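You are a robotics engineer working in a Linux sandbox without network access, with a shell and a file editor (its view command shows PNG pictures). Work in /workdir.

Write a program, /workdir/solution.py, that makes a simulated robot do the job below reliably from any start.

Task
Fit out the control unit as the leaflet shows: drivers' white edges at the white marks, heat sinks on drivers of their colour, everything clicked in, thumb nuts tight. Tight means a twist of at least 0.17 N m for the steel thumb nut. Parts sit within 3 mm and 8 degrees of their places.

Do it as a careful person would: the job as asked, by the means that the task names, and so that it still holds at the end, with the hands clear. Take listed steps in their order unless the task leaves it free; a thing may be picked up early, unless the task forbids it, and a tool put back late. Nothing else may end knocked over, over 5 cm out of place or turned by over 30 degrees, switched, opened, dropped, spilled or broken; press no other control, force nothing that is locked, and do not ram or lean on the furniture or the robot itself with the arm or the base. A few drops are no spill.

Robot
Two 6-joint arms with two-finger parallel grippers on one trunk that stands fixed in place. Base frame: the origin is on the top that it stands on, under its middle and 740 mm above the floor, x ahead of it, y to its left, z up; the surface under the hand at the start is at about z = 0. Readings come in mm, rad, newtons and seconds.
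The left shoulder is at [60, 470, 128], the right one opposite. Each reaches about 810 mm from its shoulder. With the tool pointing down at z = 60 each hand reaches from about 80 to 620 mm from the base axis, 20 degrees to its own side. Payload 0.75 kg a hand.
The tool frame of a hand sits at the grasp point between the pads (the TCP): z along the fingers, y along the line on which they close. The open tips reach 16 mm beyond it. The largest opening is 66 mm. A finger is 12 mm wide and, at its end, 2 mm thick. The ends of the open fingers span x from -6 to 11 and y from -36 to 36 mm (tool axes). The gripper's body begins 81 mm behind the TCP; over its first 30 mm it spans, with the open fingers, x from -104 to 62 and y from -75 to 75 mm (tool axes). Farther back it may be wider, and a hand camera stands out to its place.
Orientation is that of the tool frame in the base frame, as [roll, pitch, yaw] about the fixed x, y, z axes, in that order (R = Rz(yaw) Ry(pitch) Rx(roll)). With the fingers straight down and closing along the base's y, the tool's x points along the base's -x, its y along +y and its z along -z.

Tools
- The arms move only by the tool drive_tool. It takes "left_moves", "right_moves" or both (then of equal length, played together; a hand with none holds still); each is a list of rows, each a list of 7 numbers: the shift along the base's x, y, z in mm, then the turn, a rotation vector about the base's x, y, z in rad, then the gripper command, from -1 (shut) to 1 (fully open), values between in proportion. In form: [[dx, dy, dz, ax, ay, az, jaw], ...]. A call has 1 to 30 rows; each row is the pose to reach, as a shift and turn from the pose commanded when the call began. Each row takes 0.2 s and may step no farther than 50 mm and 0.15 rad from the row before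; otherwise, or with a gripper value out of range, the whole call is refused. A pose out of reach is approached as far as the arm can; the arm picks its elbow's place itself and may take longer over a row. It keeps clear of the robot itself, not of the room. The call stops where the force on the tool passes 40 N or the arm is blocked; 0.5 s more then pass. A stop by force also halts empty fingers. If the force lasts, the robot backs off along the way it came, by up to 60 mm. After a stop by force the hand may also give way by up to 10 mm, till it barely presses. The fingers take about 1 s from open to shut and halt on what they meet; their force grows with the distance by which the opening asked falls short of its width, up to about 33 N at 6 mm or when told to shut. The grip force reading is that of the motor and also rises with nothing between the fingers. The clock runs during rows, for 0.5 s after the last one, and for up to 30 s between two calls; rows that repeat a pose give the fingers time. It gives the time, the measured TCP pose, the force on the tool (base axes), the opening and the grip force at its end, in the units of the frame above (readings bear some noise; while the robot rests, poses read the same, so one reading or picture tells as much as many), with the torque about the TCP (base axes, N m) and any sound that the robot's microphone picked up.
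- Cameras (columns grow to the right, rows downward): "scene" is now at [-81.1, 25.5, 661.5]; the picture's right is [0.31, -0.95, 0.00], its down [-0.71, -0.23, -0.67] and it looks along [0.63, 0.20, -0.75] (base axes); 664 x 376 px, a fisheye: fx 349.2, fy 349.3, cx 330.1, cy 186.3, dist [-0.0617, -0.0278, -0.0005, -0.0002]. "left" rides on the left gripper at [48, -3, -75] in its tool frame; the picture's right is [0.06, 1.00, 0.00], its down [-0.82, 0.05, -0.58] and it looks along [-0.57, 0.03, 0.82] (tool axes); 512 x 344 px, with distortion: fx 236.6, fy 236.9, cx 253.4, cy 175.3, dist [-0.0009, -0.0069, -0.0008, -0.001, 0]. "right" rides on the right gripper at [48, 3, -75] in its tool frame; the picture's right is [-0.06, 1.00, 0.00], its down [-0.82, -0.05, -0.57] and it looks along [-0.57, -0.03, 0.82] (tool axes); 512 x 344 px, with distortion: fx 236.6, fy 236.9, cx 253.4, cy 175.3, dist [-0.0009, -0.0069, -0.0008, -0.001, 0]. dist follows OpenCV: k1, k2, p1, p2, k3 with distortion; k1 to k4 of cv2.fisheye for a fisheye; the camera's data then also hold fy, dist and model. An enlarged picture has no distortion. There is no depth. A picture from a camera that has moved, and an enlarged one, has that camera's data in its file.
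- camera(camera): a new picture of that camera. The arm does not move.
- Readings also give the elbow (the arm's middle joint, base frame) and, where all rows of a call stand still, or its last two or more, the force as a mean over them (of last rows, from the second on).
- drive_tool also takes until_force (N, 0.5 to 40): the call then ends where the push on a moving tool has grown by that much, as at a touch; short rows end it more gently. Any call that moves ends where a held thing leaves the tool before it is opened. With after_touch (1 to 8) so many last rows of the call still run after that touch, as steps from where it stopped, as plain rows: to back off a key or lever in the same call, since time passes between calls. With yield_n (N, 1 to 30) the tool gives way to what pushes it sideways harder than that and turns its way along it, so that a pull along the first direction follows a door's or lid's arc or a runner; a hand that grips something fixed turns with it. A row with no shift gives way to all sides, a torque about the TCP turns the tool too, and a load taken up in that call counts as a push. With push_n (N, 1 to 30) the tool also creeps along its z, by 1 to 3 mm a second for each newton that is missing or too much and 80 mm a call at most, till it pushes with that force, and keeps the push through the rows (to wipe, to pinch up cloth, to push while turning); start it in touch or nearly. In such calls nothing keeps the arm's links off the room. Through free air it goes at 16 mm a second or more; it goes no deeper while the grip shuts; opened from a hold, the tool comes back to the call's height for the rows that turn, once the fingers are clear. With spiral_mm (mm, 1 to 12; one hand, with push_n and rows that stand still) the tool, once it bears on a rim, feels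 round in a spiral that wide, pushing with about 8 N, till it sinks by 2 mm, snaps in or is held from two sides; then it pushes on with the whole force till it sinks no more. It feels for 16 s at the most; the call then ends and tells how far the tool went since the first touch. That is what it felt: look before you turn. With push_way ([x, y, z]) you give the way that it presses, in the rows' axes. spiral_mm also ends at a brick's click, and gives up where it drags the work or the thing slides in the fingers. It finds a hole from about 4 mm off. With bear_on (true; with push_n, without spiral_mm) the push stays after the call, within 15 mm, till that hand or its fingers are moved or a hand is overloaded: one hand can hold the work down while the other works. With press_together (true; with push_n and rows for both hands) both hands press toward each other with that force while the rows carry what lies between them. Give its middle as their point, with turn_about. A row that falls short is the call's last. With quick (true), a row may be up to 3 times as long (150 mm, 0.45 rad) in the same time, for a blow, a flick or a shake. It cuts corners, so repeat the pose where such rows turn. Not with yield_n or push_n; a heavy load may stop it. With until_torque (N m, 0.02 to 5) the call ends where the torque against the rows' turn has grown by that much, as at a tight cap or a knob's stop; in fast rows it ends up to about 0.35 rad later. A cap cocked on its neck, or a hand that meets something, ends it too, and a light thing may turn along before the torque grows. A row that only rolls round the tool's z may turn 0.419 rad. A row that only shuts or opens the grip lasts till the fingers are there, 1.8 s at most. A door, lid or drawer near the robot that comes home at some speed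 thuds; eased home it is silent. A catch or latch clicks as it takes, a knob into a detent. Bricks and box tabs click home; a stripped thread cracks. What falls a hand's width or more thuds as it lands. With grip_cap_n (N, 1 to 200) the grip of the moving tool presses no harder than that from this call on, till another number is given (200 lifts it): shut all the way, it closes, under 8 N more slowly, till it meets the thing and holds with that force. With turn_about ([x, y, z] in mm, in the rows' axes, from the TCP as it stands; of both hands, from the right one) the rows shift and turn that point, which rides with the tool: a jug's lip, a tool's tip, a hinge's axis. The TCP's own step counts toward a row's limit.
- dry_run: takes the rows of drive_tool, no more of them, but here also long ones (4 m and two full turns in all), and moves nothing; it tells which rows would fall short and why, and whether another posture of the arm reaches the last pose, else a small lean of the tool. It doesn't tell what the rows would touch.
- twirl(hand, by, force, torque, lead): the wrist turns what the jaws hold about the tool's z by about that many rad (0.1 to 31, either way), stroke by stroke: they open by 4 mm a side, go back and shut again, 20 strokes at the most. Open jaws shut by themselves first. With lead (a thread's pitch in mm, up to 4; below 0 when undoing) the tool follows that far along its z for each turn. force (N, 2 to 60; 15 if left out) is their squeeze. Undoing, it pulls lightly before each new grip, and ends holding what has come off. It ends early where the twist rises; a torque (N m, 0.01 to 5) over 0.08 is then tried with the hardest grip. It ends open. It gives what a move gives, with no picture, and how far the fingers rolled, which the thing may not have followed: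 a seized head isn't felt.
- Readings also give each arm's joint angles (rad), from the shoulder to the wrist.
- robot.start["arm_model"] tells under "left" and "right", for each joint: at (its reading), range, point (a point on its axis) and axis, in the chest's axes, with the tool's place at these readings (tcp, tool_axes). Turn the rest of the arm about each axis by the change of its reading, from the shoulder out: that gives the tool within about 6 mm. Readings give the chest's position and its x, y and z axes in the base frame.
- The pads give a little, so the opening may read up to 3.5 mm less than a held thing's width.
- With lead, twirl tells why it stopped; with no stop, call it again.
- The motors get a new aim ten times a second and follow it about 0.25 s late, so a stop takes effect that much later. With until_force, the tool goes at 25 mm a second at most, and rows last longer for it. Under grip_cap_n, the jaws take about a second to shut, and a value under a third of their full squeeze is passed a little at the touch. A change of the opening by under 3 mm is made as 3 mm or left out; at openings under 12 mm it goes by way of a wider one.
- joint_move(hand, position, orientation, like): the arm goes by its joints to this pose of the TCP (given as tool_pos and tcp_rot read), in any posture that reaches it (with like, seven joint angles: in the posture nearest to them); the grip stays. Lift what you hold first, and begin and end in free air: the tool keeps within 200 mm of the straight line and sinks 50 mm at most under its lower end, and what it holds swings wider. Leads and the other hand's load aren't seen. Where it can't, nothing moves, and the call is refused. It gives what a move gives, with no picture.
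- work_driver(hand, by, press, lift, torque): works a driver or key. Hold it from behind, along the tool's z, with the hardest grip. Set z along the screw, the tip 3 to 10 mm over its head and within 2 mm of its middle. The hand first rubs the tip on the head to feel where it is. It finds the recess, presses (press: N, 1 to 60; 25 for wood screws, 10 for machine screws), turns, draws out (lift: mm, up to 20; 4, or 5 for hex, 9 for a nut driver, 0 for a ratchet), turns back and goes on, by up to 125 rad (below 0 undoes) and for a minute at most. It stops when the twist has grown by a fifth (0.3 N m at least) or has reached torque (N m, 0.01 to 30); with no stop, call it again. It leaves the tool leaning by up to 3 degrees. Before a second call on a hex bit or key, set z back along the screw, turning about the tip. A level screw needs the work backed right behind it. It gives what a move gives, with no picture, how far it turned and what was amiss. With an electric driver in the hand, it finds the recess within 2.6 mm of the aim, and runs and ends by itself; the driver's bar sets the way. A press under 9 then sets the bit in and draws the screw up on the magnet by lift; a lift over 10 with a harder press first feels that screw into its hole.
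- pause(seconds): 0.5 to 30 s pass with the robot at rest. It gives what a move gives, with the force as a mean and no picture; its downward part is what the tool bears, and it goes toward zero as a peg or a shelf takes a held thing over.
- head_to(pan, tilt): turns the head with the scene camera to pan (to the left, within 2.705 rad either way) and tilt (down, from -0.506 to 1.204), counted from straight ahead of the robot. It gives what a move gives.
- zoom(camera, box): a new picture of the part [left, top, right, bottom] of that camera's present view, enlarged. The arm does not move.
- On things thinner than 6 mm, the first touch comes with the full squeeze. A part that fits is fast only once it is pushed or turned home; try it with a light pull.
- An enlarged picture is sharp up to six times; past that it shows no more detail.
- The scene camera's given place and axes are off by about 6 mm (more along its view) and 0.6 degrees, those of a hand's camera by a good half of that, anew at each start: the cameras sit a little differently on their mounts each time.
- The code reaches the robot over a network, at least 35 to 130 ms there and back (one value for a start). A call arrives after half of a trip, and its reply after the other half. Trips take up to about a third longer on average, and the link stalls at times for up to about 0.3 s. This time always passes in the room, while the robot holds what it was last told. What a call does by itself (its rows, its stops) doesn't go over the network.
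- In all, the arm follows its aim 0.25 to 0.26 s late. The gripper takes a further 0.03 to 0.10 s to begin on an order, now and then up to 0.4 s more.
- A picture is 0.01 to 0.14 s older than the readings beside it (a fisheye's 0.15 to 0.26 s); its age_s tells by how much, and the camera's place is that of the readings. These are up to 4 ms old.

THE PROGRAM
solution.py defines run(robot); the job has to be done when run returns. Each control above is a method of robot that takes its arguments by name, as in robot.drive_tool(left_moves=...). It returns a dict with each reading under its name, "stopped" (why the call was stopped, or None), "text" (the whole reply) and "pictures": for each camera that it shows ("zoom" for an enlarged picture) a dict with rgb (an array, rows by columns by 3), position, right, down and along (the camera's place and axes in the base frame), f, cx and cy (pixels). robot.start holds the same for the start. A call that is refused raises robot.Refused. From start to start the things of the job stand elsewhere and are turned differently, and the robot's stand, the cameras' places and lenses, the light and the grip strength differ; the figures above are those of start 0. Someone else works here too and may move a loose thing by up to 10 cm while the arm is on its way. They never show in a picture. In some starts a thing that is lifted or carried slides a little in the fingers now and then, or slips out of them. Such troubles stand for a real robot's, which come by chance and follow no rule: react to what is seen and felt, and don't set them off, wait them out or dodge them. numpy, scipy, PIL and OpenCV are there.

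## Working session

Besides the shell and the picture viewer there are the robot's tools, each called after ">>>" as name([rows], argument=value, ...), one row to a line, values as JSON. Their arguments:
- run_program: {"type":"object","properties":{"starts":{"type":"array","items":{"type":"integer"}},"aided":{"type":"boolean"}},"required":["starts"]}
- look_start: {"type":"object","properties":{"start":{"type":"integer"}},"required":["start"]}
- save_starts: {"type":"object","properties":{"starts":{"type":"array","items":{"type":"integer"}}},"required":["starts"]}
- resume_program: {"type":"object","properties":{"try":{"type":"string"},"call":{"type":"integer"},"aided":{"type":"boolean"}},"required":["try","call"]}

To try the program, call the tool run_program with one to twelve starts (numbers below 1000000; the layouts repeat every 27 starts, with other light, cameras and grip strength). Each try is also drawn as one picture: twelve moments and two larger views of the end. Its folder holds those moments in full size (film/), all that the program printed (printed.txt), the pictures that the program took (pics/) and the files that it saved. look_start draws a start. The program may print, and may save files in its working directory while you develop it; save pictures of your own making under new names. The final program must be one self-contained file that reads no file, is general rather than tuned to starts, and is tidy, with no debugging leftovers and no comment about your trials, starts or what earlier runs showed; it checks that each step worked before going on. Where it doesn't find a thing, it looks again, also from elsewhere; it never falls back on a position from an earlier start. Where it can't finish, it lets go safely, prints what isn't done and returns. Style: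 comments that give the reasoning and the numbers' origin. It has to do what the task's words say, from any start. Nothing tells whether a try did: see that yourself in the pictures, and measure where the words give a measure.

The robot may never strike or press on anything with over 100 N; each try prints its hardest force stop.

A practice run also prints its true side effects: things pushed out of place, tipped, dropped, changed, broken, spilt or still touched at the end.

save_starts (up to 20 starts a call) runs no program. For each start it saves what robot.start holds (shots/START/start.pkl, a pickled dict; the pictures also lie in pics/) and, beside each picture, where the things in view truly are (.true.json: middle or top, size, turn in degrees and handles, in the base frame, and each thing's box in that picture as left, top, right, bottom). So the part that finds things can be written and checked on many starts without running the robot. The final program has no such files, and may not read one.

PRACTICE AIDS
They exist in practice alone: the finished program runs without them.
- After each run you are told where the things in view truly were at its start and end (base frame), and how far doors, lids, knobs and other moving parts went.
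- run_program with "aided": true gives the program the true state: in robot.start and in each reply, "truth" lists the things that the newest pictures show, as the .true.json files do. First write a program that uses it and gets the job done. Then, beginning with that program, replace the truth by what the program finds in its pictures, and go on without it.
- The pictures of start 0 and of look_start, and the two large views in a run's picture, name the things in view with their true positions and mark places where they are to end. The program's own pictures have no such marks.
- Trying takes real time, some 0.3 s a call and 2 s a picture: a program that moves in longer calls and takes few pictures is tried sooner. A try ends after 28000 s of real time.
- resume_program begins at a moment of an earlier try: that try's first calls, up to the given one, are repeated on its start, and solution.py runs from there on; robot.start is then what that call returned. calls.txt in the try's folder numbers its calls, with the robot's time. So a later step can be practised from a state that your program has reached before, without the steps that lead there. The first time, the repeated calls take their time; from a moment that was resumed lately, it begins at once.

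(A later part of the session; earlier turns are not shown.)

View /workdir/runs/072_start21/film.png

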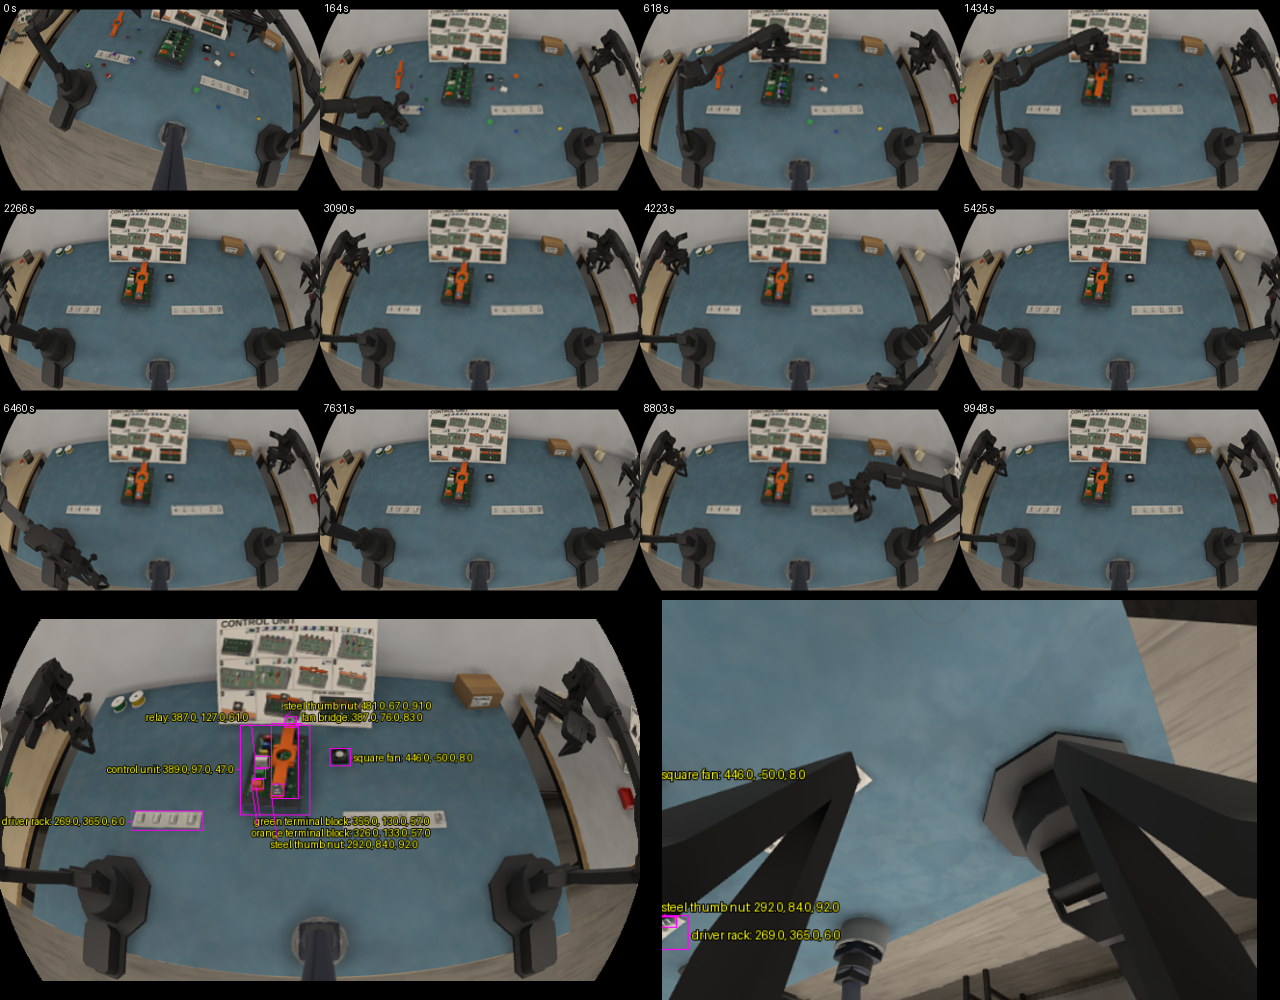

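```bash
cd /workdir; sed -n 1,345p src/70_skills.py
```

```text
# ------------------------------------------------------------------ seeing, taking and fitting a part

GOOD = 0.45     # least share of its edges that a thing must show to count as seen; true fits show 0.6 to 0.9
NUT_OPENING = 32
# How far above the bridge the fingertips take a nut, whose top is 13 mm above it. They slide down by some 5 mm as they turn it.
NUT_GRIP = 6, 11
NUT_TWIST = 0.17 + 0.025 + 0.03     # N m: the task's twist, the roll joint's own friction and the reading's noise


def highest(twists):
    """A nut keeps the highest twist that it was given; two readings of it guard against their noise."""
    return sum(sorted(twists)[-2:]) / 2


class Watcher(Planner):
    """Looks at things from close by, with the hands' cameras."""

    def near(self, point, distance, but=None):
        return [(shape, T) for shape, T in self.bodies(but) if shape.distance(carry(inv(T), [point]))[0] < distance]

    def see_loose(self, arm, part, spread, place=None):
        """Finds a loose part within so many mm of where it is thought to be, or of that place."""
        middle = carry(part.T, part.shape.middle) if place is None else place
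        if norm((middle - carry(self.unit @ part.seat, part.shape.middle))[:2]) < 8 and part.kind != 'nut':
            found = self.see_seated(arm, part)
            if found.score > 0.55:
                part.T = found.T
                return True
        view, hand = arm.look(middle, part.shape.radius + spread + 4), arm.bodies()
        for shape, T in self.racks.items():
            if spread > 15 and nearest(middle[None], [(shape, T)]) < 40:
                loose = [(p.shape, p.T) for p in self.parts if p.T is not None]
                level = flat(*T[:2, 3], yaw_of(T))
                found = fit(view, shape, level, stiffness([6, 6, 1.5, 0.3, 0.3, 2], level[:3, :3]), 6, loose + hand, hand)
                log('  rack', found.score, found.count, gap(T, found.T))
                if found.score > GOOD and found.count > 60:
                    self.racks[shape] = found.T
        known, spot = self.near(middle, 100 + spread, but=part), spot_under(middle, self.unit)
        propped = nearest(middle[None], known, 200) < part.shape.radius + max(spread - 20, 5)
        best, standing = None, [(UNIT, self.unit), *self.seated(), *self.racks.items()]
        own, others = [] if part.T is None else [[part.T]], [part.usual_poses(spot), part.any_poses(spot)]
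        for guesses in others + own if spread > 15 else own + others:
            if best and best.score > (0.68 if propped else 0.55):
                break
            sigmas = [4, 4, 4, 12, 12, 12] if propped or best else [4, 4, 1.5, *[0.1 if part.kind == 'nut' else 1] * 2, 10]
            found = locate(view, part.shape, guesses, spread, sigmas, known, hand, tries=4 + len(guesses) // 50, edges=propped)
            for _ in range(2):
                found.T = fit(view, part.shape, found.T, stiffness(sigmas, found.T[:3, :3]), 1.0, known + hand, hand).T
            still = fit(view, part.shape, found.T, stiffness([0.1] * 6), 0.1, known + hand, hand)
            # A few edges can fit by chance. Nothing hovers, or lies inside the table or another thing, pins aside.
            points = carry(found.T, part.shape.edge_at)
            body, borne = points[part.shape.edge_at[:, 2] >= 0], min(points[:, 2].min(), nearest(points, standing)) < 9
            found.score = still.score * (still.count > 70 and borne and min(body[:, 2].min() + 3, nearest(body, standing)) > -4.5)
            found.worth = found.score + 0.2 * np.clip(found.share, 0, 1) * (found.score > 0)
            log('  see', part.name, len(guesses), found.score, found.share, carry(found.T, part.shape.middle), 'moved', carry(found.T, part.shape.middle) - middle,
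                'tilt', np.arccos(np.abs(found.T[2, :3]).max()) / DEG)
            if best is None or found.worth > best.worth + 0.04:
                best = found
        # A lamp's glare can wash its colours out, so less is asked of a part that shows just where it was seen before.
        T = best.T if part.T is None else part.turned_like(best.T, part.T)
        expected = part.T is not None and norm(carry(T, part.shape.middle) - middle) < 7 and norm(gap(part.T, T)[3:]) < 20 * DEG
        if best.worth < GOOD + (-0.07 if expected else 0.04) or best.share < (-0.05 if expected or best.score > 0.55 else 0.08):
            part.missed.append(middle)
            return False
        if part.kind == 'fuse' and T[2, 2] > 0.8 and not propped:
            # From above, a fuse that stands on its blades shows its direction but hardly its distance.
            eye, top = view.T[:3, 3], carry(T, UP * part.shape.high[2])
            top = eye + (top - eye) * (eye[2] - part.shape.high[2] - part.rim) / (eye - top)[2]
            T = part.resting(rz(yaw_of(T)), top * [1, 1, 0])
        part.T = T
        return True

    def look_from(self, place, distance, number):
        """Takes a free hand to where it sees a place from that distance; another number gives another side."""
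        for arm in sorted(self.arms, key=lambda arm: norm(place - SHOULDER[arm.side])):
            postures = [] if arm.held else self.viewpoints(arm, place, distance, 3)
            if postures:
                self.park(self.other(arm))
                arm.open_to(66)
                self.travel(arm, postures[number % len(postures)])
                arm.follow([arm.aim] * 3)
                return arm
        return None

    def inspect(self, part, place, spread=25):
        """Goes and looks for the part within so many mm of a place."""
        place = spot_under(place, self.unit) + [0, 0, 8]
        arm = self.look_from(place, 140 + part.shape.radius + spread, part.misses(place))
        return arm is not None and self.see_loose(arm, part, spread, place)

    def glance(self, part, place):
        """The spots within 120 mm of a place where something unknown has the part's colours."""
        arm = self.look_from(place, 280, len(part.missed) // 8)
        if arm is None:
            return []
        known = self.near(place, 300, but=part) + arm.bodies()
        spots = Patch(arm.look(place, 125), place, 60, 60, known, 7, False).spots(part.paints)
        log('  glance', place, spots)
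        return [spot for spot in spots if nearest(spot[None], [(LEAFLET, self.leaflet), *self.fixed[-1:]]) > 5]

    def search(self, part):
        """Looks for a part that the scene camera has missed: where there are hints of it, then where the arms and the
        unit stand in that camera's way, on the unit and the racks, and at last all over the table."""
        def suspects():
            yield from (hint for hint in part.hints if part.misses(hint) < 2)
            for place in places:
                yield from (spot for spot in self.glance(part, place) if part.misses(spot) < 3)
            yield from (carry(T, (x, 0, 0)) for T in self.racks.values() for x in range(-100, 101, 40))

        part.T, last = None, part.hints[0] if part.hints else np.zeros(3)
        middle = self.unit[:3, 3]
        places = [place * [1, 1, 0] + [100, 0.3 * place[1], 0] for place in SHOULDER.values()]
        places += [middle + 130 * unit(middle), middle + PCB_TOP * UP] + [T[:3, 3] for T in self.racks.values()]
        places += sorted((np.array([x, y, 0.0]) for x in (30, 200, 370, 540) for y in range(-595, 596, 170)), key=lambda place: norm(place - last))
        if not any(self.inspect(part, place) for place in suspects()):
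            raise Trouble(f'the {part.name} is nowhere to be seen')

    def see_held(self, arm, view=None):
        """Finds how the part sits between the fingers. It may have slid along the pads and turned about the line between them."""
        part, T, hand = arm.held, arm.T, arm.bodies()[:1]
        view = view or arm.look(carry(T @ arm.grip, part.shape.corners), 10)
        expected, known = T @ arm.taken, self.near(T[:3, 3], 150) + hand
        if part.kind == 'nut':
            # Its knurls blur its size, so the picture only tells its direction. On the tool's axis, that gives its depth.
            found = best_fit(view, part.shape, [expected @ shift(z=z) for z in (0, -2, 2, -4, 4)],
                             stiffness([0.05, 0.05, 3, 0.1, 0.1, 0.1]), 1.5, known, hand)
            log('  held nut', found.score, found.count, gap(expected, found.T))
            # One that sits askew shows less than 0.4 of its edges; but so may any in a poor light.
            if found.score < 0.43 - 0.1 * part.doubts:
                arm.grasp, part.doubts = arm.grasp._replace(cost=CARRY_ONLY), part.doubts + 1
            arm.grip = inv(T) @ found.T
            return
        prior = stiffness([1.5, 0.7, 0.8, 1.5, 3, 1.5], arm.taken[:3, :3])

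        def turned(angle):
            return T @ shift(*TIP) @ pose(ry(angle * DEG)) @ shift(*-TIP) @ arm.taken

        # Seen from one side, a pose that is turned and nearer fits almost as well as the true one. So each look
        # starts afresh from the grip as it was taken, and another grip has to fit clearly better.
        best = fit(view, part.shape, expected, prior, 1.2, known, hand)
        log('  held', part.name, best.score, best.count, gap(inv(arm.taken), inv(best.T) @ T) / [1, 1, 1, DEG, DEG, DEG], 'opening', arm.opening)
        before = fit(view, part.shape, T @ arm.grip, stiffness([0.03] * 6), 0.1, known, hand)
        log('   before', before.score)
        if arm.grip is not arm.taken and before.score > best.score - 0.03:
            best = before
        if best.score < 0.6:
            fits = [fit(view, part.shape, turned(a), prior / 4, 2.5, known, hand, expected) for a in (0, -7, 7)]
            fits.append(locate(view, part.shape, [turned(a) for a in range(-40, 41, 8)], 8, [3, 3, 3, 6, 6, 6], known, hand, level=False))
            again = max((fit(view, part.shape, T @ arm.centred(inv(T) @ found.T), prior, 1.0, known, hand) for found in fits),
                        key=lambda f: f.score)
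            turn = norm(gap(expected, part.turned_like(again.T, expected))[3:]) / DEG
            log('  held again', again.score, again.count, gap(inv(arm.taken), inv(again.T) @ T) / [1, 1, 1, DEG, DEG, DEG])
            if again.score > max(best.score + 0.15 + 0.005 * turn, 0.5) and again.count > 0.6 * best.count:
                best = again
                arm.hold(part, arm.grasp, part.turned_like(inv(T) @ best.T, arm.taken))
        arm.grip = part.turned_like(inv(T) @ best.T, arm.taken) if best.score > 0.25 else arm.taken

    def see_unit(self, arm, view):
        """Finds the unit from the piece of it in the view. It is light, and may have slid by some mm under a push."""
        def level(T):
            return flat(*T[:2, 3], yaw_of(T))

        hand = arm.bodies()
        found = fit(view, UNIT, self.unit, stiffness([3, 3, 0.7, 0.2, 0.2, 1]), 2.5, self.seated() + hand, hand, level(self.unit), 1000)
        if found.score < 0.55:
            for step_xy in itertools.product((0, -5, 5, -10, 10), repeat=2):
                self.unit, before = shift(*step_xy) @ self.unit, self.unit
                again = fit(view, UNIT, self.unit, stiffness([8, 8, 0.7, 0.2, 0.2, 3]), 3.5, self.seated() + hand, hand, level(self.unit))
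                found, self.unit = max(found, again, key=lambda f: f.score - 0.05 * (f is again)), before
        log('  unit', found.score, found.count, gap(self.unit, found.T) / [1, 1, 1, DEG, DEG, DEG], 'z', found.T[2, 3])
        if found.score < 0.38:
            raise Lost('the unit is not where it was')
        self.unit = found.T

    def see_seated(self, arm, part):
        """Finds a part that was let go of in its seat."""
        view = arm.look(carry(self.unit @ part.seat, part.shape.corners), 20)
        self.see_unit(arm, view)
        seat, hand = self.unit @ part.seat, arm.bodies()
        lean = min(5 * DEG, 3 / part.shape.radius)
        starts = [EYE] + [shift(z=1) @ pose(R(side * lean)) for R in (rx, ry) for side in SIDES]
        starts += [] if part.clicked else [shift(z=2.5), shift(z=min(part.rim, 5))]
        found = best_fit(view, part.shape, [seat @ start for start in starts], stiffness([1, 1, 0.6 if part.clicked else 1.5, 3, 3, 3]),
                         1.5, [(UNIT, self.unit), *self.seated(part), *hand], hand)
        log('  seated', part.name, found.score, found.count, gap(seat, found.T) / [1, 1, 1, DEG, DEG, DEG])
        return found

    def nut_height(self, arm, part):
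        """How far above the bridge a nut stands on its stud."""
        view = arm.look(carry(self.unit @ part.seat, (0, 0, NUT_TOP)), 45)
        self.see_unit(arm, view)
        seat, hand = self.unit @ part.seat, arm.bodies()
        found = max((fit(view, part.shape, seat @ shift(z=height), stiffness([0.2, 0.2, 3, 0.1, 0.1, 0.1]), 1.5,
                         [(UNIT, self.unit), *self.seated(part), *hand], hand) for height in (0, 3, 6)), key=lambda f: f.score)
        log('  nut height', found.score, gap(seat, found.T))
        if found.score < 0.2:
            part.seated = False
            raise Lost(f'the {part.name} is not on its stud')
        return gap(seat, found.T)[2]


class Worker(Watcher):
    """Handles the parts."""

    def close_on(self, arm, part, T, grasp, look):
        """Brings the open fingers round the part at T and shuts them. look() gives its pose from close by."""
        # The tips stop 6 mm short of the part's nearest corner for the last look.
        corners = part.shape.corners[np.linalg.norm(part.shape.corners - grasp.T[:3, 3], axis=1) < 50]
        short = TIP[2] - carry(inv(grasp.T), corners)[:, 2].min(initial=0) + 6
        for _ in range(3):
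            way = (T @ grasp.T)[:3, 2]
            arm.settle(pulled_back(T @ grasp.T, short), way)
            T = look()
            miss = gap(arm.T @ shift(*TIP), pulled_back(T @ grasp.T, short) @ shift(*TIP))
            if norm(miss[:2]) < 3.0 and norm(miss[3:5]) < 4 * DEG and abs(miss[5]) < 6 * DEG:
                break
        target, opening = T @ grasp.T, arm.opening

        def to_go():
            return (carry(target, TIP) - carry(arm.T, TIP)) @ way

        arm.trim(target, way, TIP, 15, 0.7)
        for spare in (3.0, 0.3):
            arm.steer(target, way, TIP, max(to_go() - spare, 0))
        if to_go() > 1.2:
            arm.steer(target, way, TIP, min(to_go(), 3))
        arm.trim(target, way, TIP, 15, 1.3)
        log('  at part', gap(T @ grasp.T, arm.T) / [1, 1, 1, DEG, DEG, DEG], arm.reading('force'))
        if to_go() > 2.5:
            self.let_go(arm, opening, -way)
            raise Trouble(f'the fingers do not get round the {part.name}')
        arm.open_to(0)
        log('  shut', arm.opening, arm.reading('gripper_force'), gap(T @ grasp.T, arm.T) / [1, 1, 1, DEG, DEG, DEG])
        # The pads give by up to 3.5 mm.
        if not max(grasp.width - (4.5 if grasp.cost < ASIDE_ONLY else 12), 1.5) < arm.opening < grasp.width + 2:
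            shut = arm.opening
            self.let_go(arm, opening, -way)
            raise Trouble(f'the fingers shut to {shut} mm on the {part.name}')
        arm.hold(part, grasp, inv(arm.T) @ T)

    def approach(self, option, part, dearer):
        """Goes to where the option begins and looks at the part. Tells whether it is still good, or at most that much dearer."""
        arm, grasp = option.arm, option.grasp
        part.T = option.T
        self.park(self.other(arm))
        arm.open_to(min(option.opening + 20, 66))
        self.travel(arm, arm.solve(arm.within_reach(pulled_back(part.T @ grasp.T, 45))))
        arm.follow([arm.aim] * 2)
        if not self.see_loose(arm, part, 25):
            part.failures[arm.side, grasp.number] += 1
            raise Lost(f'the {part.name} is not where it was')
        again = self.options(arm, part, [part.T], [grasp], 8)
        return bool(again) and again[0].cost < option.cost + dearer and norm(gap(option.T, part.T)[3:]) < 20 * DEG

    def take(self, option, part):
        arm = option.arm

        def look():
            if not self.see_loose(arm, part, 4):
                raise Lost(f'the {part.name} is not where it was')
            return part.T

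        part.failures[arm.side, option.grasp.number] += 1
        arm.open_to(option.opening)
        self.close_on(arm, part, part.T, option.grasp, look)
        if part.kind == 'nut' and option.grasp.cost < CARRY_ONLY:
            self.centre(arm)
        arm.withdraw(UP, 25)
        part.failures[arm.side, option.grasp.number] -= 1
        self.see_held(arm)

    def roll_room(self, arm, angles, opening, bodies):
        """The least room that the hand has at these angles of its roll joint."""
        return min(min(self.clearance(arm, np.r_[arm.q[:5], angle], opening, bodies)) for angle in angles)

    def centre(self, arm):
        """Grips a nut that stands on the table again, a quarter turn on. That pushes it onto the axis of the wrist."""
        part, bodies, start, depth = arm.held, self.bodies(), arm.aim, arm.grip[2, 3]
        turns = [turn for turn in (np.pi / 2, -np.pi / 2) if abs(start[5] + turn) < HIGHEST[5]]
        turn = max(turns, key=lambda turn: self.roll_room(arm, start[5] + np.linspace(0, turn, 7), NUT_OPENING, bodies))
        if self.roll_room(arm, start[5] + np.linspace(0, turn, 7), NUT_OPENING, bodies) < 0.5:
            arm.grasp = arm.grasp._replace(cost=CARRY_ONLY)
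            return
        arm.open_to(NUT_OPENING)
        arm.roll_to(start[5] + turn)
        arm.open_to(0)
        arm.hold(part, arm.grasp, pose(arm.grip[:3, :3], (-arm.flange[0, 3], 0, depth)))

    def prepare_rolls(self, option):
        """An arm that is to turn a nut on a far stud first tries its rolls in the free air above it."""
        arm, target = option.arm, option.T @ option.grasp.T
        if arm.solve(target)[2] < STRETCHED and not arm.aligned:
            self.park(self.other(arm))
            self.travel(arm, arm.solve(arm.within_reach(shift(z=70) @ target, 22)))
            arm.follow([arm.aim] * 2)
            turn, bodies = -np.copysign(2.8, arm.aim[5]), self.bodies()
            for share in (1, 0.5, -0.5):
                angles = arm.aim[5] + np.linspace(0, share * turn, 12)
                if abs(angles[-1]) < HIGHEST[5] and self.roll_room(arm, angles, arm.opening, bodies) > 15:
                    return arm.align([share * turn / 2, share * turn])

    def let_go(self, arm, opening, way):
        """Opens the fingers and draws them off along way."""
        arm.held, arm.aligned = None, False
        arm.open_to(opening)
        arm.withdraw(way, 40)
        arm.rested()

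    def lay_down(self, option):
        arm, part = option.arm, option.arm.held

        def target(height):
            return shift(z=height) @ option.T @ inv(arm.grip)

        def lowest():
            return min(carry(arm.T @ arm.grip, part.shape.corners)[:, 2].min(), carry(arm.T, hand_points(round(arm.opening))[0])[:, 2].min())

        self.park(self.other(arm))
        self.travel(arm, arm.solve(arm.within_reach(target(30))))
        arm.settle(target(10), -UP)
        self.see_held(arm)
        for spare in (3, 0):
            start = arm.T
            arm.glide([shift(z=-d * max(lowest() - spare, 0)) @ start for d in (0.5, 1)])
        part.T = part.resting(option.T[:3, :3], carry(arm.T @ arm.grip, part.shape.middle) * [1, 1, 0])
        part.detours += 1
        self.let_go(arm, option.opening, UP)

    def hand_over(self, giver, meeting, option):
        """The other hand takes the part from the giver at the meeting pose, by the option's grasp."""
        part, taker, grasp = giver.held, option.arm, option.grasp
        error = EYE     # the two arms' calibrations differ by a little

        def look(spread):
            nonlocal error
            giver.check(self.link.last)
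            expected = error @ giver.T @ giver.grip
            view, own = taker.look(carry(expected, part.shape.middle), part.shape.radius + spread + 8), taker.bodies()
            theirs, held = giver.bodies()
            found = fit(view, theirs[0], error @ theirs[1], stiffness([spread] * 3 + [0.5] * 3), spread, [(part.shape, expected), *own], own)
            log('  giver', found.score, found.count, gap(error @ theirs[1], found.T) / [1, 1, 1, DEG, DEG, DEG])
            if found.score > 0.35:
                error = found.T @ inv(theirs[1])
            hands = [(theirs[0], error @ theirs[1]), *own]
```

```bash
cd /workdir; ls -l --time-style=full-iso runs/072_start*/film.png | awk '{print $7, $9}'; sed -n 345,700p src/70_skills.py
```

```text
00:00:00.000000000 runs/072_start108/film.png
00:00:00.000000000 runs/072_start119/film.png
00:00:00.000000000 runs/072_start127/film.png
00:00:00.000000000 runs/072_start143/film.png
00:00:00.000000000 runs/072_start150/film.png
00:00:00.000000000 runs/072_start20/film.png
00:00:00.000000000 runs/072_start21/film.png
00:00:00.000000000 runs/072_start22/film.png
00:00:00.000000000 runs/072_start23/film.png
00:00:00.000000000 runs/072_start24/film.png
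00:00:00.000000000 runs/072_start25/film.png
00:00:00.000000000 runs/072_start26/film.png
            hands = [(theirs[0], error @ theirs[1]), *own]
            steps = itertools.product((0, -1.5, 1.5, -4, 4)[:3 if found.score > 0.35 and spread < 3 else 5], repeat=2)
            found = best_fit(view, part.shape, [shift(*view.T[:3, :2] @ s) @ error @ held[1] for s in steps],
                             stiffness([1, 1, 1, 1.5, 1.5, 1.5]), 1.5, hands, hands)
            log('  given', found.score, found.count, gap(error @ held[1], found.T) / [1, 1, 1, DEG, DEG, DEG])
            if found.score < 0.25:
                raise Trouble(f'the {taker.side} hand does not see the {part.name}')
            return found.T

        self.park(taker)
        self.travel(giver, giver.solve(meeting @ inv(giver.grip)))
        giver.follow([giver.aim] * 3)
        self.see_held(giver)
        taker.open_to(max(grasp.width + 12, 15))
        T = giver.T @ giver.grip
        self.travel(taker, taker.solve(pulled_back(T @ grasp.T, 55)))
        taker.follow([taker.aim] * 2)
        self.close_on(taker, part, look(6), grasp, lambda: look(2))
        self.let_go(giver, giver.grasp.width + 12, -giver.T[:3, 2])
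        taker.glide([pulled_back(taker.T, d) for d in (5, 15, 30)])
        self.see_held(taker)

    def line_up(self, arm, seat):
        """Brings the held part to where a dip takes it into the mouth of its seat, which is given in the unit's frame."""
        part, mouth = arm.held, max(arm.held.rim - 1, 0)

        def target(height):
            return self.unit @ shift(z=height) @ seat @ inv(arm.grip)

        def miss():
            q = arm.dipped(arm.q, arm.grip[:3, 3], carry(self.unit @ seat, (0, 0, mouth))[2])
            log('  miss', gap(self.unit @ shift(z=mouth) @ seat, arm.place(q) @ arm.grip) / [1, 1, 1, DEG, DEG, DEG], self.height(arm, seat) - part.rim)
            return gap(self.unit @ shift(z=mouth) @ seat, arm.place(q) @ arm.grip)

        self.park(self.other(arm))
        self.travel(arm, arm.solve(arm.within_reach(target(part.rim + 33))))
        for turn in range(5):
            off = miss()
            if not turn or norm(off[:2]) > 3.5 or norm(off[3:5]) > (1 + 0.5 * turn) * DEG or self.height(arm, seat) < part.rim + 2:
                level = carry(self.unit @ seat, (0, 0, part.rim + 7))[2]
                arm.settle(arm.place(arm.dipped(arm.solve(target(mouth)), arm.grip[:3, 3], level)), -UP)
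            arm.trim(target(mouth), -UP, arm.grip[:3, 3], part.shape.radius, 0.35 if turn else 1, self.height(arm, seat) - mouth)
            view = arm.look(carry(self.unit @ seat, [(0, 0, 0), (0, 0, part.rim + 20)]), part.shape.radius + 16)
            self.see_unit(arm, view)
            self.see_held(arm, view)
            if not self.still_fits(arm, seat):
                self.give_up(arm, 'has slid in the fingers')
            off = miss()
            if norm(off[:2]) + abs(off[5]) * part.shape.radius < 0.8 and norm(off[3:5]) < (1.5 + 0.5 * turn) * DEG:
                return

    def still_fits(self, arm, seat):
        """Whether the part can be set in as it is now held; the last 2.5 mm can be pressed afterwards."""
        part, meant = arm.held, inv(arm.grasp.T)
        height = part.rim if part.kind == 'nut' else 2.5
        T = self.unit @ shift(z=height) @ seat
        return (arm.grasp.cost < CARRY_ONLY and norm(gap(meant, part.turned_like(arm.grip, meant))[3:]) < 12 * DEG
                and self.clearance(arm, arm.solve(T @ inv(arm.grip)), arm.opening, self.bodies())[0] > 0
                and self.options(arm, part, [T], [arm.grasp._replace(T=inv(arm.grip))], part.rim + 5.5 - height))

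    def press(self, arm, point, forces):
        """Presses down with that point of the tool, harder step by step, until something snaps."""
        heard, place = len(self.link.sounds), carry(arm.T, point)
        for force in forces:
            try:
                arm.follow([arm.bearing(point, force, place)] * 3)
            except Stopped:
                break
            log('    press', force, arm.reading('force'), carry(arm.T, TIP))
            if self.link.snapped(heard) or norm(arm.reading('force')) > 35 or norm((carry(arm.T, point) - place)[:2]) > 3.5:
                break

    def height(self, arm, seat):
        return gap(self.unit @ seat, arm.T @ arm.grip)[2]

    def astray(self, arm, seat):
        return norm(gap(self.unit @ seat, arm.T @ arm.grip)[:2])

    def give_up(self, arm, reason):
        """The part is to be laid down and taken anew."""
        arm.grasp = arm.grasp._replace(cost=CARRY_ONLY)
        raise Trouble(f'the {arm.held.name} {reason}')

    def refused(self, arm):
        """The part is to be tried again, and after every third time taken anew."""
        arm.held.refusals += 1
        if arm.held.refusals % 3 == 0:
            self.give_up(arm, 'does not go in')
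        raise Trouble(f'the {arm.held.name} has not gone in')

    def leave(self, option, part):
        """Lets go of a part in its seat."""
        part.seated = True
        option.arm.relax()
        self.let_go(option.arm, option.opening, UP)

    def walk_in(self, arm, seat):
        """Lowers a part into its socket, whose funnels end about 3 mm above the seat and whose catch is 2 mm above it."""
        part, point, level = arm.held, arm.grip[:3, 3], 2.6

        def above(height):
            log('  height', gap(self.unit @ seat, arm.T @ arm.grip) / [1, 1, 1, DEG, DEG, DEG], arm.reading('force'))
            return part.rim and self.height(arm, seat) > height and not self.link.snapped(part.heard)

        arm.dip(point, max(self.height(arm, seat) - part.rim, 0), 4)
        place = carry(arm.T, point)
        for force in (6, 8):
            if above(level):
                arm.dip(point, 0, force)
        if above(part.rim + 3):
            self.give_up(arm, 'is not held as it seems')
        # Pins bind in a funnel rather than slide down it; rocking walks them down.
        for force in (8, 8, 10, 10, 12, 12, 14):
            if not above(level):
                break
            if self.astray(arm, seat) > 2.5:
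                # Either it has slid off the socket, or its pins have dragged the unit along.
                self.see_unit(arm, arm.look(carry(self.unit @ seat, UP * part.rim), part.shape.radius + 25))
                if self.astray(arm, seat) > 3.5:
                    self.refused(arm)
                place, level = carry(arm.T, point), 3.7
            if self.height(arm, seat) > level:
                arm.rock(point, force, place)
        if not self.link.snapped(part.heard):
            self.press(arm, point, (8, 13, 18) if self.height(arm, seat) > 4 else (8, 13, 18, 22, 26))
        # Once its pins are in, lifting it would lift the unit: then it is rather pressed home afterwards.
        if above(min(4, part.rim - 1.4)):
            self.refused(arm)

    def click_in(self, option, seat):
        arm, part = option.arm, option.arm.held
        part.heard = len(self.link.sounds)
        try:
            self.walk_in(arm, seat)
        except Trouble:
            if not self.link.snapped(part.heard):
                raise
        log('  sounds', self.link.sounds[part.heard:])
        self.leave(option, part)
        self.finish(arm, part)

    def finish(self, arm, part):
        """Checks a part that was left in its seat, and presses it home if it has not clicked or is not level."""
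        for turn in range(4):
            part.clicked = self.link.snapped(part.heard)
            found = self.see_seated(arm, part)
            seat, seen = self.unit @ part.seat, found.score > 0.4
            off = gap(seat, found.T if seen else seat)
            home = seen and norm(off[:3]) < (2, 2.5, 3, 3)[turn] and norm(off[3:]) < (4.5, 6, 8, 8)[turn] * DEG
            hopeless = norm(off[:2]) > 2.5 or off[2] > max(part.rim - 1, 3.5) or (found.score < 0.3 and not part.clicked)
            if (part.clicked and home) or hopeless or turn == 3 - part.clicked:
                break
            pokes = [option for hand in self.arms for option in self.options(hand, part, [seat], pokes_of(part, off[3:]), 12)]
            if pokes:
                arm = self.poke(part, min(pokes, key=lambda option: option.cost + 1.5 * (option.arm is not arm)), min(off[2], 4))
        # What has clicked holds fast. What has sunk past the catch under three full pushes has clicked unheard.
        part.fitted = self.link.snapped(part.heard) or bool(turn == 3 and home and part.rim and off[2] < 1)
        if not part.fitted:
            part.seated, part.T = False, seat @ step(off)
            raise Trouble(f'the {part.name} has not clicked in')

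    def poke(self, part, option, height):
        """Presses down, with the shut fingertips, a part that stands so much too high."""
        arm, target = option.arm, shift(z=height) @ option.T @ option.grasp.T

        def drop():
            return (carry(arm.T, TIP) - carry(target, TIP))[2]

        self.park(self.other(arm))
        self.travel(arm, arm.solve(arm.within_reach(shift(z=30) @ target)))
        arm.open_to(0)
        arm.settle(shift(z=8) @ target, -UP)
        arm.trim(target, -UP, TIP, 5, 0.5, drop())
        arm.dip(TIP, drop(), 5)
        self.press(arm, TIP, (8, 14) if self.link.snapped(part.heard) else (8, 14, 20, 26, 32))
        arm.relax()
        self.let_go(arm, 0, UP)
        arm.open_to(36)
        return arm

    def feel_on(self, arm, seat):
        """Lowers the bridge or a nut past the studs' tops. Where it bears on them, it is lifted and tried a little aside."""
        part, point = arm.held, arm.grip[:3, 3]
        probes = [np.zeros(3)] + [1.5 * rz(k * np.pi / 3)[:, 0] for k in (0, 3, 1, 4, 2, 5)]
        # A nut's depth in the fingers is unsure, so a first touch beside the hole finds the stud's top.
        probes, top = ([4 * np.eye(3)[arm.grasp.axis], probes[0], *probes], -np.inf) if part.kind == 'nut' else (probes, part.rim)

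        def astray():
            # A nut that bears on one side of its stud slides off it, and sinks beside it.
            return self.astray(arm, seat) * (part.kind == 'nut')

        def below(level):
            log('  height', gap(self.unit @ seat, arm.T @ arm.grip) / [1, 1, 1, DEG, DEG, DEG], arm.reading('force'))
            return self.height(arm, seat) < level and astray() < 4

        for k, probe in enumerate(probes):
            if k and norm(gap(self.unit @ seat, arm.T @ arm.grip)[3:5]) > 4 * DEG:
                break
            for _ in range(4):
                if k and self.height(arm, seat) < top + 1.5:
                    arm.dip(point, self.height(arm, seat) - top - 4, 0)
            if probe.any() or k:
                arm.trim(self.unit @ seat @ shift(*probe) @ shift(z=part.rim) @ inv(arm.grip), -UP, point, part.shape.radius, 0.3,
                         self.height(arm, seat) - part.rim)
            arm.dip(point, max(self.height(arm, seat) - part.rim, 0), 4)
            if not below(top - 1.8):
                arm.dip(point, 0, 6)
            if below(top - 1.8):
                return
            touch = self.height(arm, seat)
            # A nut that seems to lie deep in the fingers rather lies off their axis: the camera sees both alike.
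            if top == -np.inf and touch < part.rim - 2.7 and part.detours < 4:
                self.give_up(arm, 'is not held as it seems')
            if top > -np.inf and astray() < 2.2:
                arm.rock(point, 8, carry(arm.T, point))
                if below(touch - 1):
                    return
            top = max(top, touch)
        self.give_up(arm, 'does not go on')

    def set_on_studs(self, option, seat):
        arm, part = option.arm, option.arm.held
        self.feel_on(arm, seat)
        for _ in range(5):
            arm.steer(self.unit @ seat @ inv(arm.grip), -UP, arm.grip[:3, 3], np.clip(self.height(arm, seat) + 1, 0, 5))
            log('  height', gap(self.unit @ seat, arm.T @ arm.grip) / [1, 1, 1, DEG, DEG, DEG], arm.reading('force'))
        self.press(arm, arm.grip[:3, 3], (4, 8))
        self.leave(option, part)
        self.check_bridge(arm, part)

    def check_bridge(self, arm, part):
        found = self.see_seated(arm, part)
        seat, seen = self.unit @ part.seat, found.score > 0.4
        part.fitted = seen and np.abs(carry(inv(seat) @ found.T, part.shape.corners) - part.shape.corners).max() < 3
        if not part.fitted:
            part.seated, part.T = False, found.T if seen else seat
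            raise Trouble(f'the {part.name} has not gone down on the studs')

    def screw_on(self, option, seat):
        arm, part = option.arm, option.arm.held
        self.feel_on(arm, seat)
        arm.held, part.seated = None, True
        self.tighten(arm, part)

    def return_to(self, part):
        """Goes on with a part that was left in its seat when a mishap came in between."""
        options = self.fittings(part)
        if not options:
            raise Trouble(f'no hand reaches the {part.name}')
        arm, seat = options[0].arm, inv(self.unit) @ options[0].T
        point, level = TIP * [0, 0, 1], carry(options[0].T, UP * np.mean(NUT_GRIP))[2]

        def target():
            return self.unit @ seat @ options[0].grasp.T

        self.park(self.other(arm))
        arm.open_to(NUT_OPENING + 6)
        if part.kind == 'nut':
            self.prepare_rolls(options[0])
        self.travel(arm, arm.dipped(arm.solve(target()), point, level + 50))
        if part.kind != 'nut':
            arm.follow([arm.aim] * 2)
            return (self.check_bridge if part.kind == 'bridge' else self.finish)(arm, part)
        for height in (45, 20):
            arm.come_in(arm.place(arm.dipped(arm.solve(target()), point, level + height)), -UP)
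            self.nut_height(arm, part)
        arm.trim(target(), -UP, point, 15, 0.7, carry(arm.T, point)[2] - level)
        arm.dip(point, carry(arm.T, point)[2] - level, 0)
        self.keep_height(arm, part, *NUT_GRIP)
        arm.open_to(0)
        self.tighten(arm, part)

    def tips(self, arm, part):
        """How far the fingertips are above the part's seat."""
        return carry(inv(self.unit @ part.seat) @ arm.T, TIP)[2]

    def keep_height(self, arm, part, low, high):
        """Brings the fingertips between these heights. While the shoulder sticks, more is asked of it."""
        extra = 0
        for _ in range(7):
            before = self.tips(arm, part)
            if low < before < high:
                return
            drop = before - (low + high) / 2
            arm.dip(TIP, drop + np.copysign(extra, drop), 0, arm.aim)
            extra = extra + 2 if (before - self.tips(arm, part)) / drop < 0.3 else 0
        if not low - 2 < self.tips(arm, part) < high + 2:
            raise Stopped(f'the {arm.side} hand does not keep its height')

    def tighten(self, arm, part):
        """Tightens the nut that the fingers hold on its stud, lets go of it and checks that it is down."""
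        twists = []
        try:
            self.run_down(arm, part, twists)
        except Stopped as stop:
            print(f'Amiss: {stop}.')
        # The roll keeps its twist till the fingers open: taken back, it might undo the nut a little.
        with contextlib.suppress(Stopped):
            arm.relax(but=ROLL_JOINT)
        self.let_go(arm, NUT_OPENING + 6, UP)
        part.fitted = self.nut_height(arm, part) < 2.5 and highest(twists) > NUT_TWIST
        if part.fitted:
            print(f'The {part.name} is tight: the wrist reads {highest(twists):.2f} N m.')

    def run_down(self, arm, part, twists):
        """Runs the nut down with the roll joint alone, while the other joints stay stuck where they are, and adds the
        last twists to the list. Strokes of three quarters of a turn, or of one where there is no room, make each grip
        square to the last: so the fingers keep the hand centred. The pads slip at about 0.25 N m, and that is the
        twist the nut gets."""
        def roll(angle, **options):
            reply = arm.roll_to(angle, **options)
            # A load of 10 N and the friction keep the elbow 30 mrad from its aim at most.
            if abs(arm.aim - arm.q)[2] > 0.06:
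                arm.forget_aim()
                raise Stopped(f'the {arm.side} arm has swung as it rolled')
            # Tips that touch the bridge feel its drag rather than the nut's.
            return -arm.T[:3, 2] @ reply[f'{arm.side}_ft_torque'] * (self.tips(arm, part) > 2)

        def ease_shoulder():
            arm.follow([np.where(SHOULDER_JOINT, arm.q, arm.aim)] * 2)

        opening, around = NUT_OPENING + 6, [(LEAFLET, self.leaflet), (HAND_BODY, self.other(arm).T)]
        strokes = [(-2.5, 1.5 * np.pi - 2.5)] + [(arm.q[5] + a, arm.q[5] + a + np.pi / 2) for a in np.linspace(-np.pi / 2, 0, 5)]
        first, last = max(strokes, key=lambda s: min(self.roll_room(arm, np.linspace(s[0], s[1] + 0.6, 20), opening, around), 6)
                          - 9 * (s[0] < -2.8 or s[1] > 2.3))
        # On the way back the open tips have to clear the bridge; a stretched arm rises or sinks by some mm as it rolls.
        clear = (11, 20) if arm.q[2] < STRETCHED else NUT_GRIP
        arm.relax()
        # Its M6 thread goes 1 mm a turn and has 6 mm to go.
        for _ in range(round(9 * 2 * np.pi / (last - first))):
            if not arm.rests or not 19 < arm.opening < 26:
                return
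            # Unless the hand leans on it, the nut draws the light unit up off the table or turns it.
            arm.dip(TIP, 0, 4, arm.aim)
            try:
                roll(max(last, arm.aim[5]), until_torque=0.15)
            except Stopped as stop:
                if 'torque' not in str(stop):
                    raise
                # After some 0.8 rad of slipping, the pads would have worked their way off the nut.
                arm.dip(TIP, 0, 5)
                while len(twists) < 4 or (len(twists) < 6 and highest(twists) <= NUT_TWIST):
                    twists.append(roll(arm.aim[5] + 0.1))
                log('  twists', np.array(twists), self.tips(arm, part))
                return
            log('  stroke', self.tips(arm, part), carry(inv(self.unit @ part.seat) @ arm.T, [0, 0, 16])[:2], arm.q[5], arm.opening)
            ease_shoulder()
            arm.open_to(opening)
            self.keep_height(arm, part, *clear)
            ease_shoulder()
            roll(first)
            self.keep_height(arm, part, *NUT_GRIP)
            arm.open_to(0)
```

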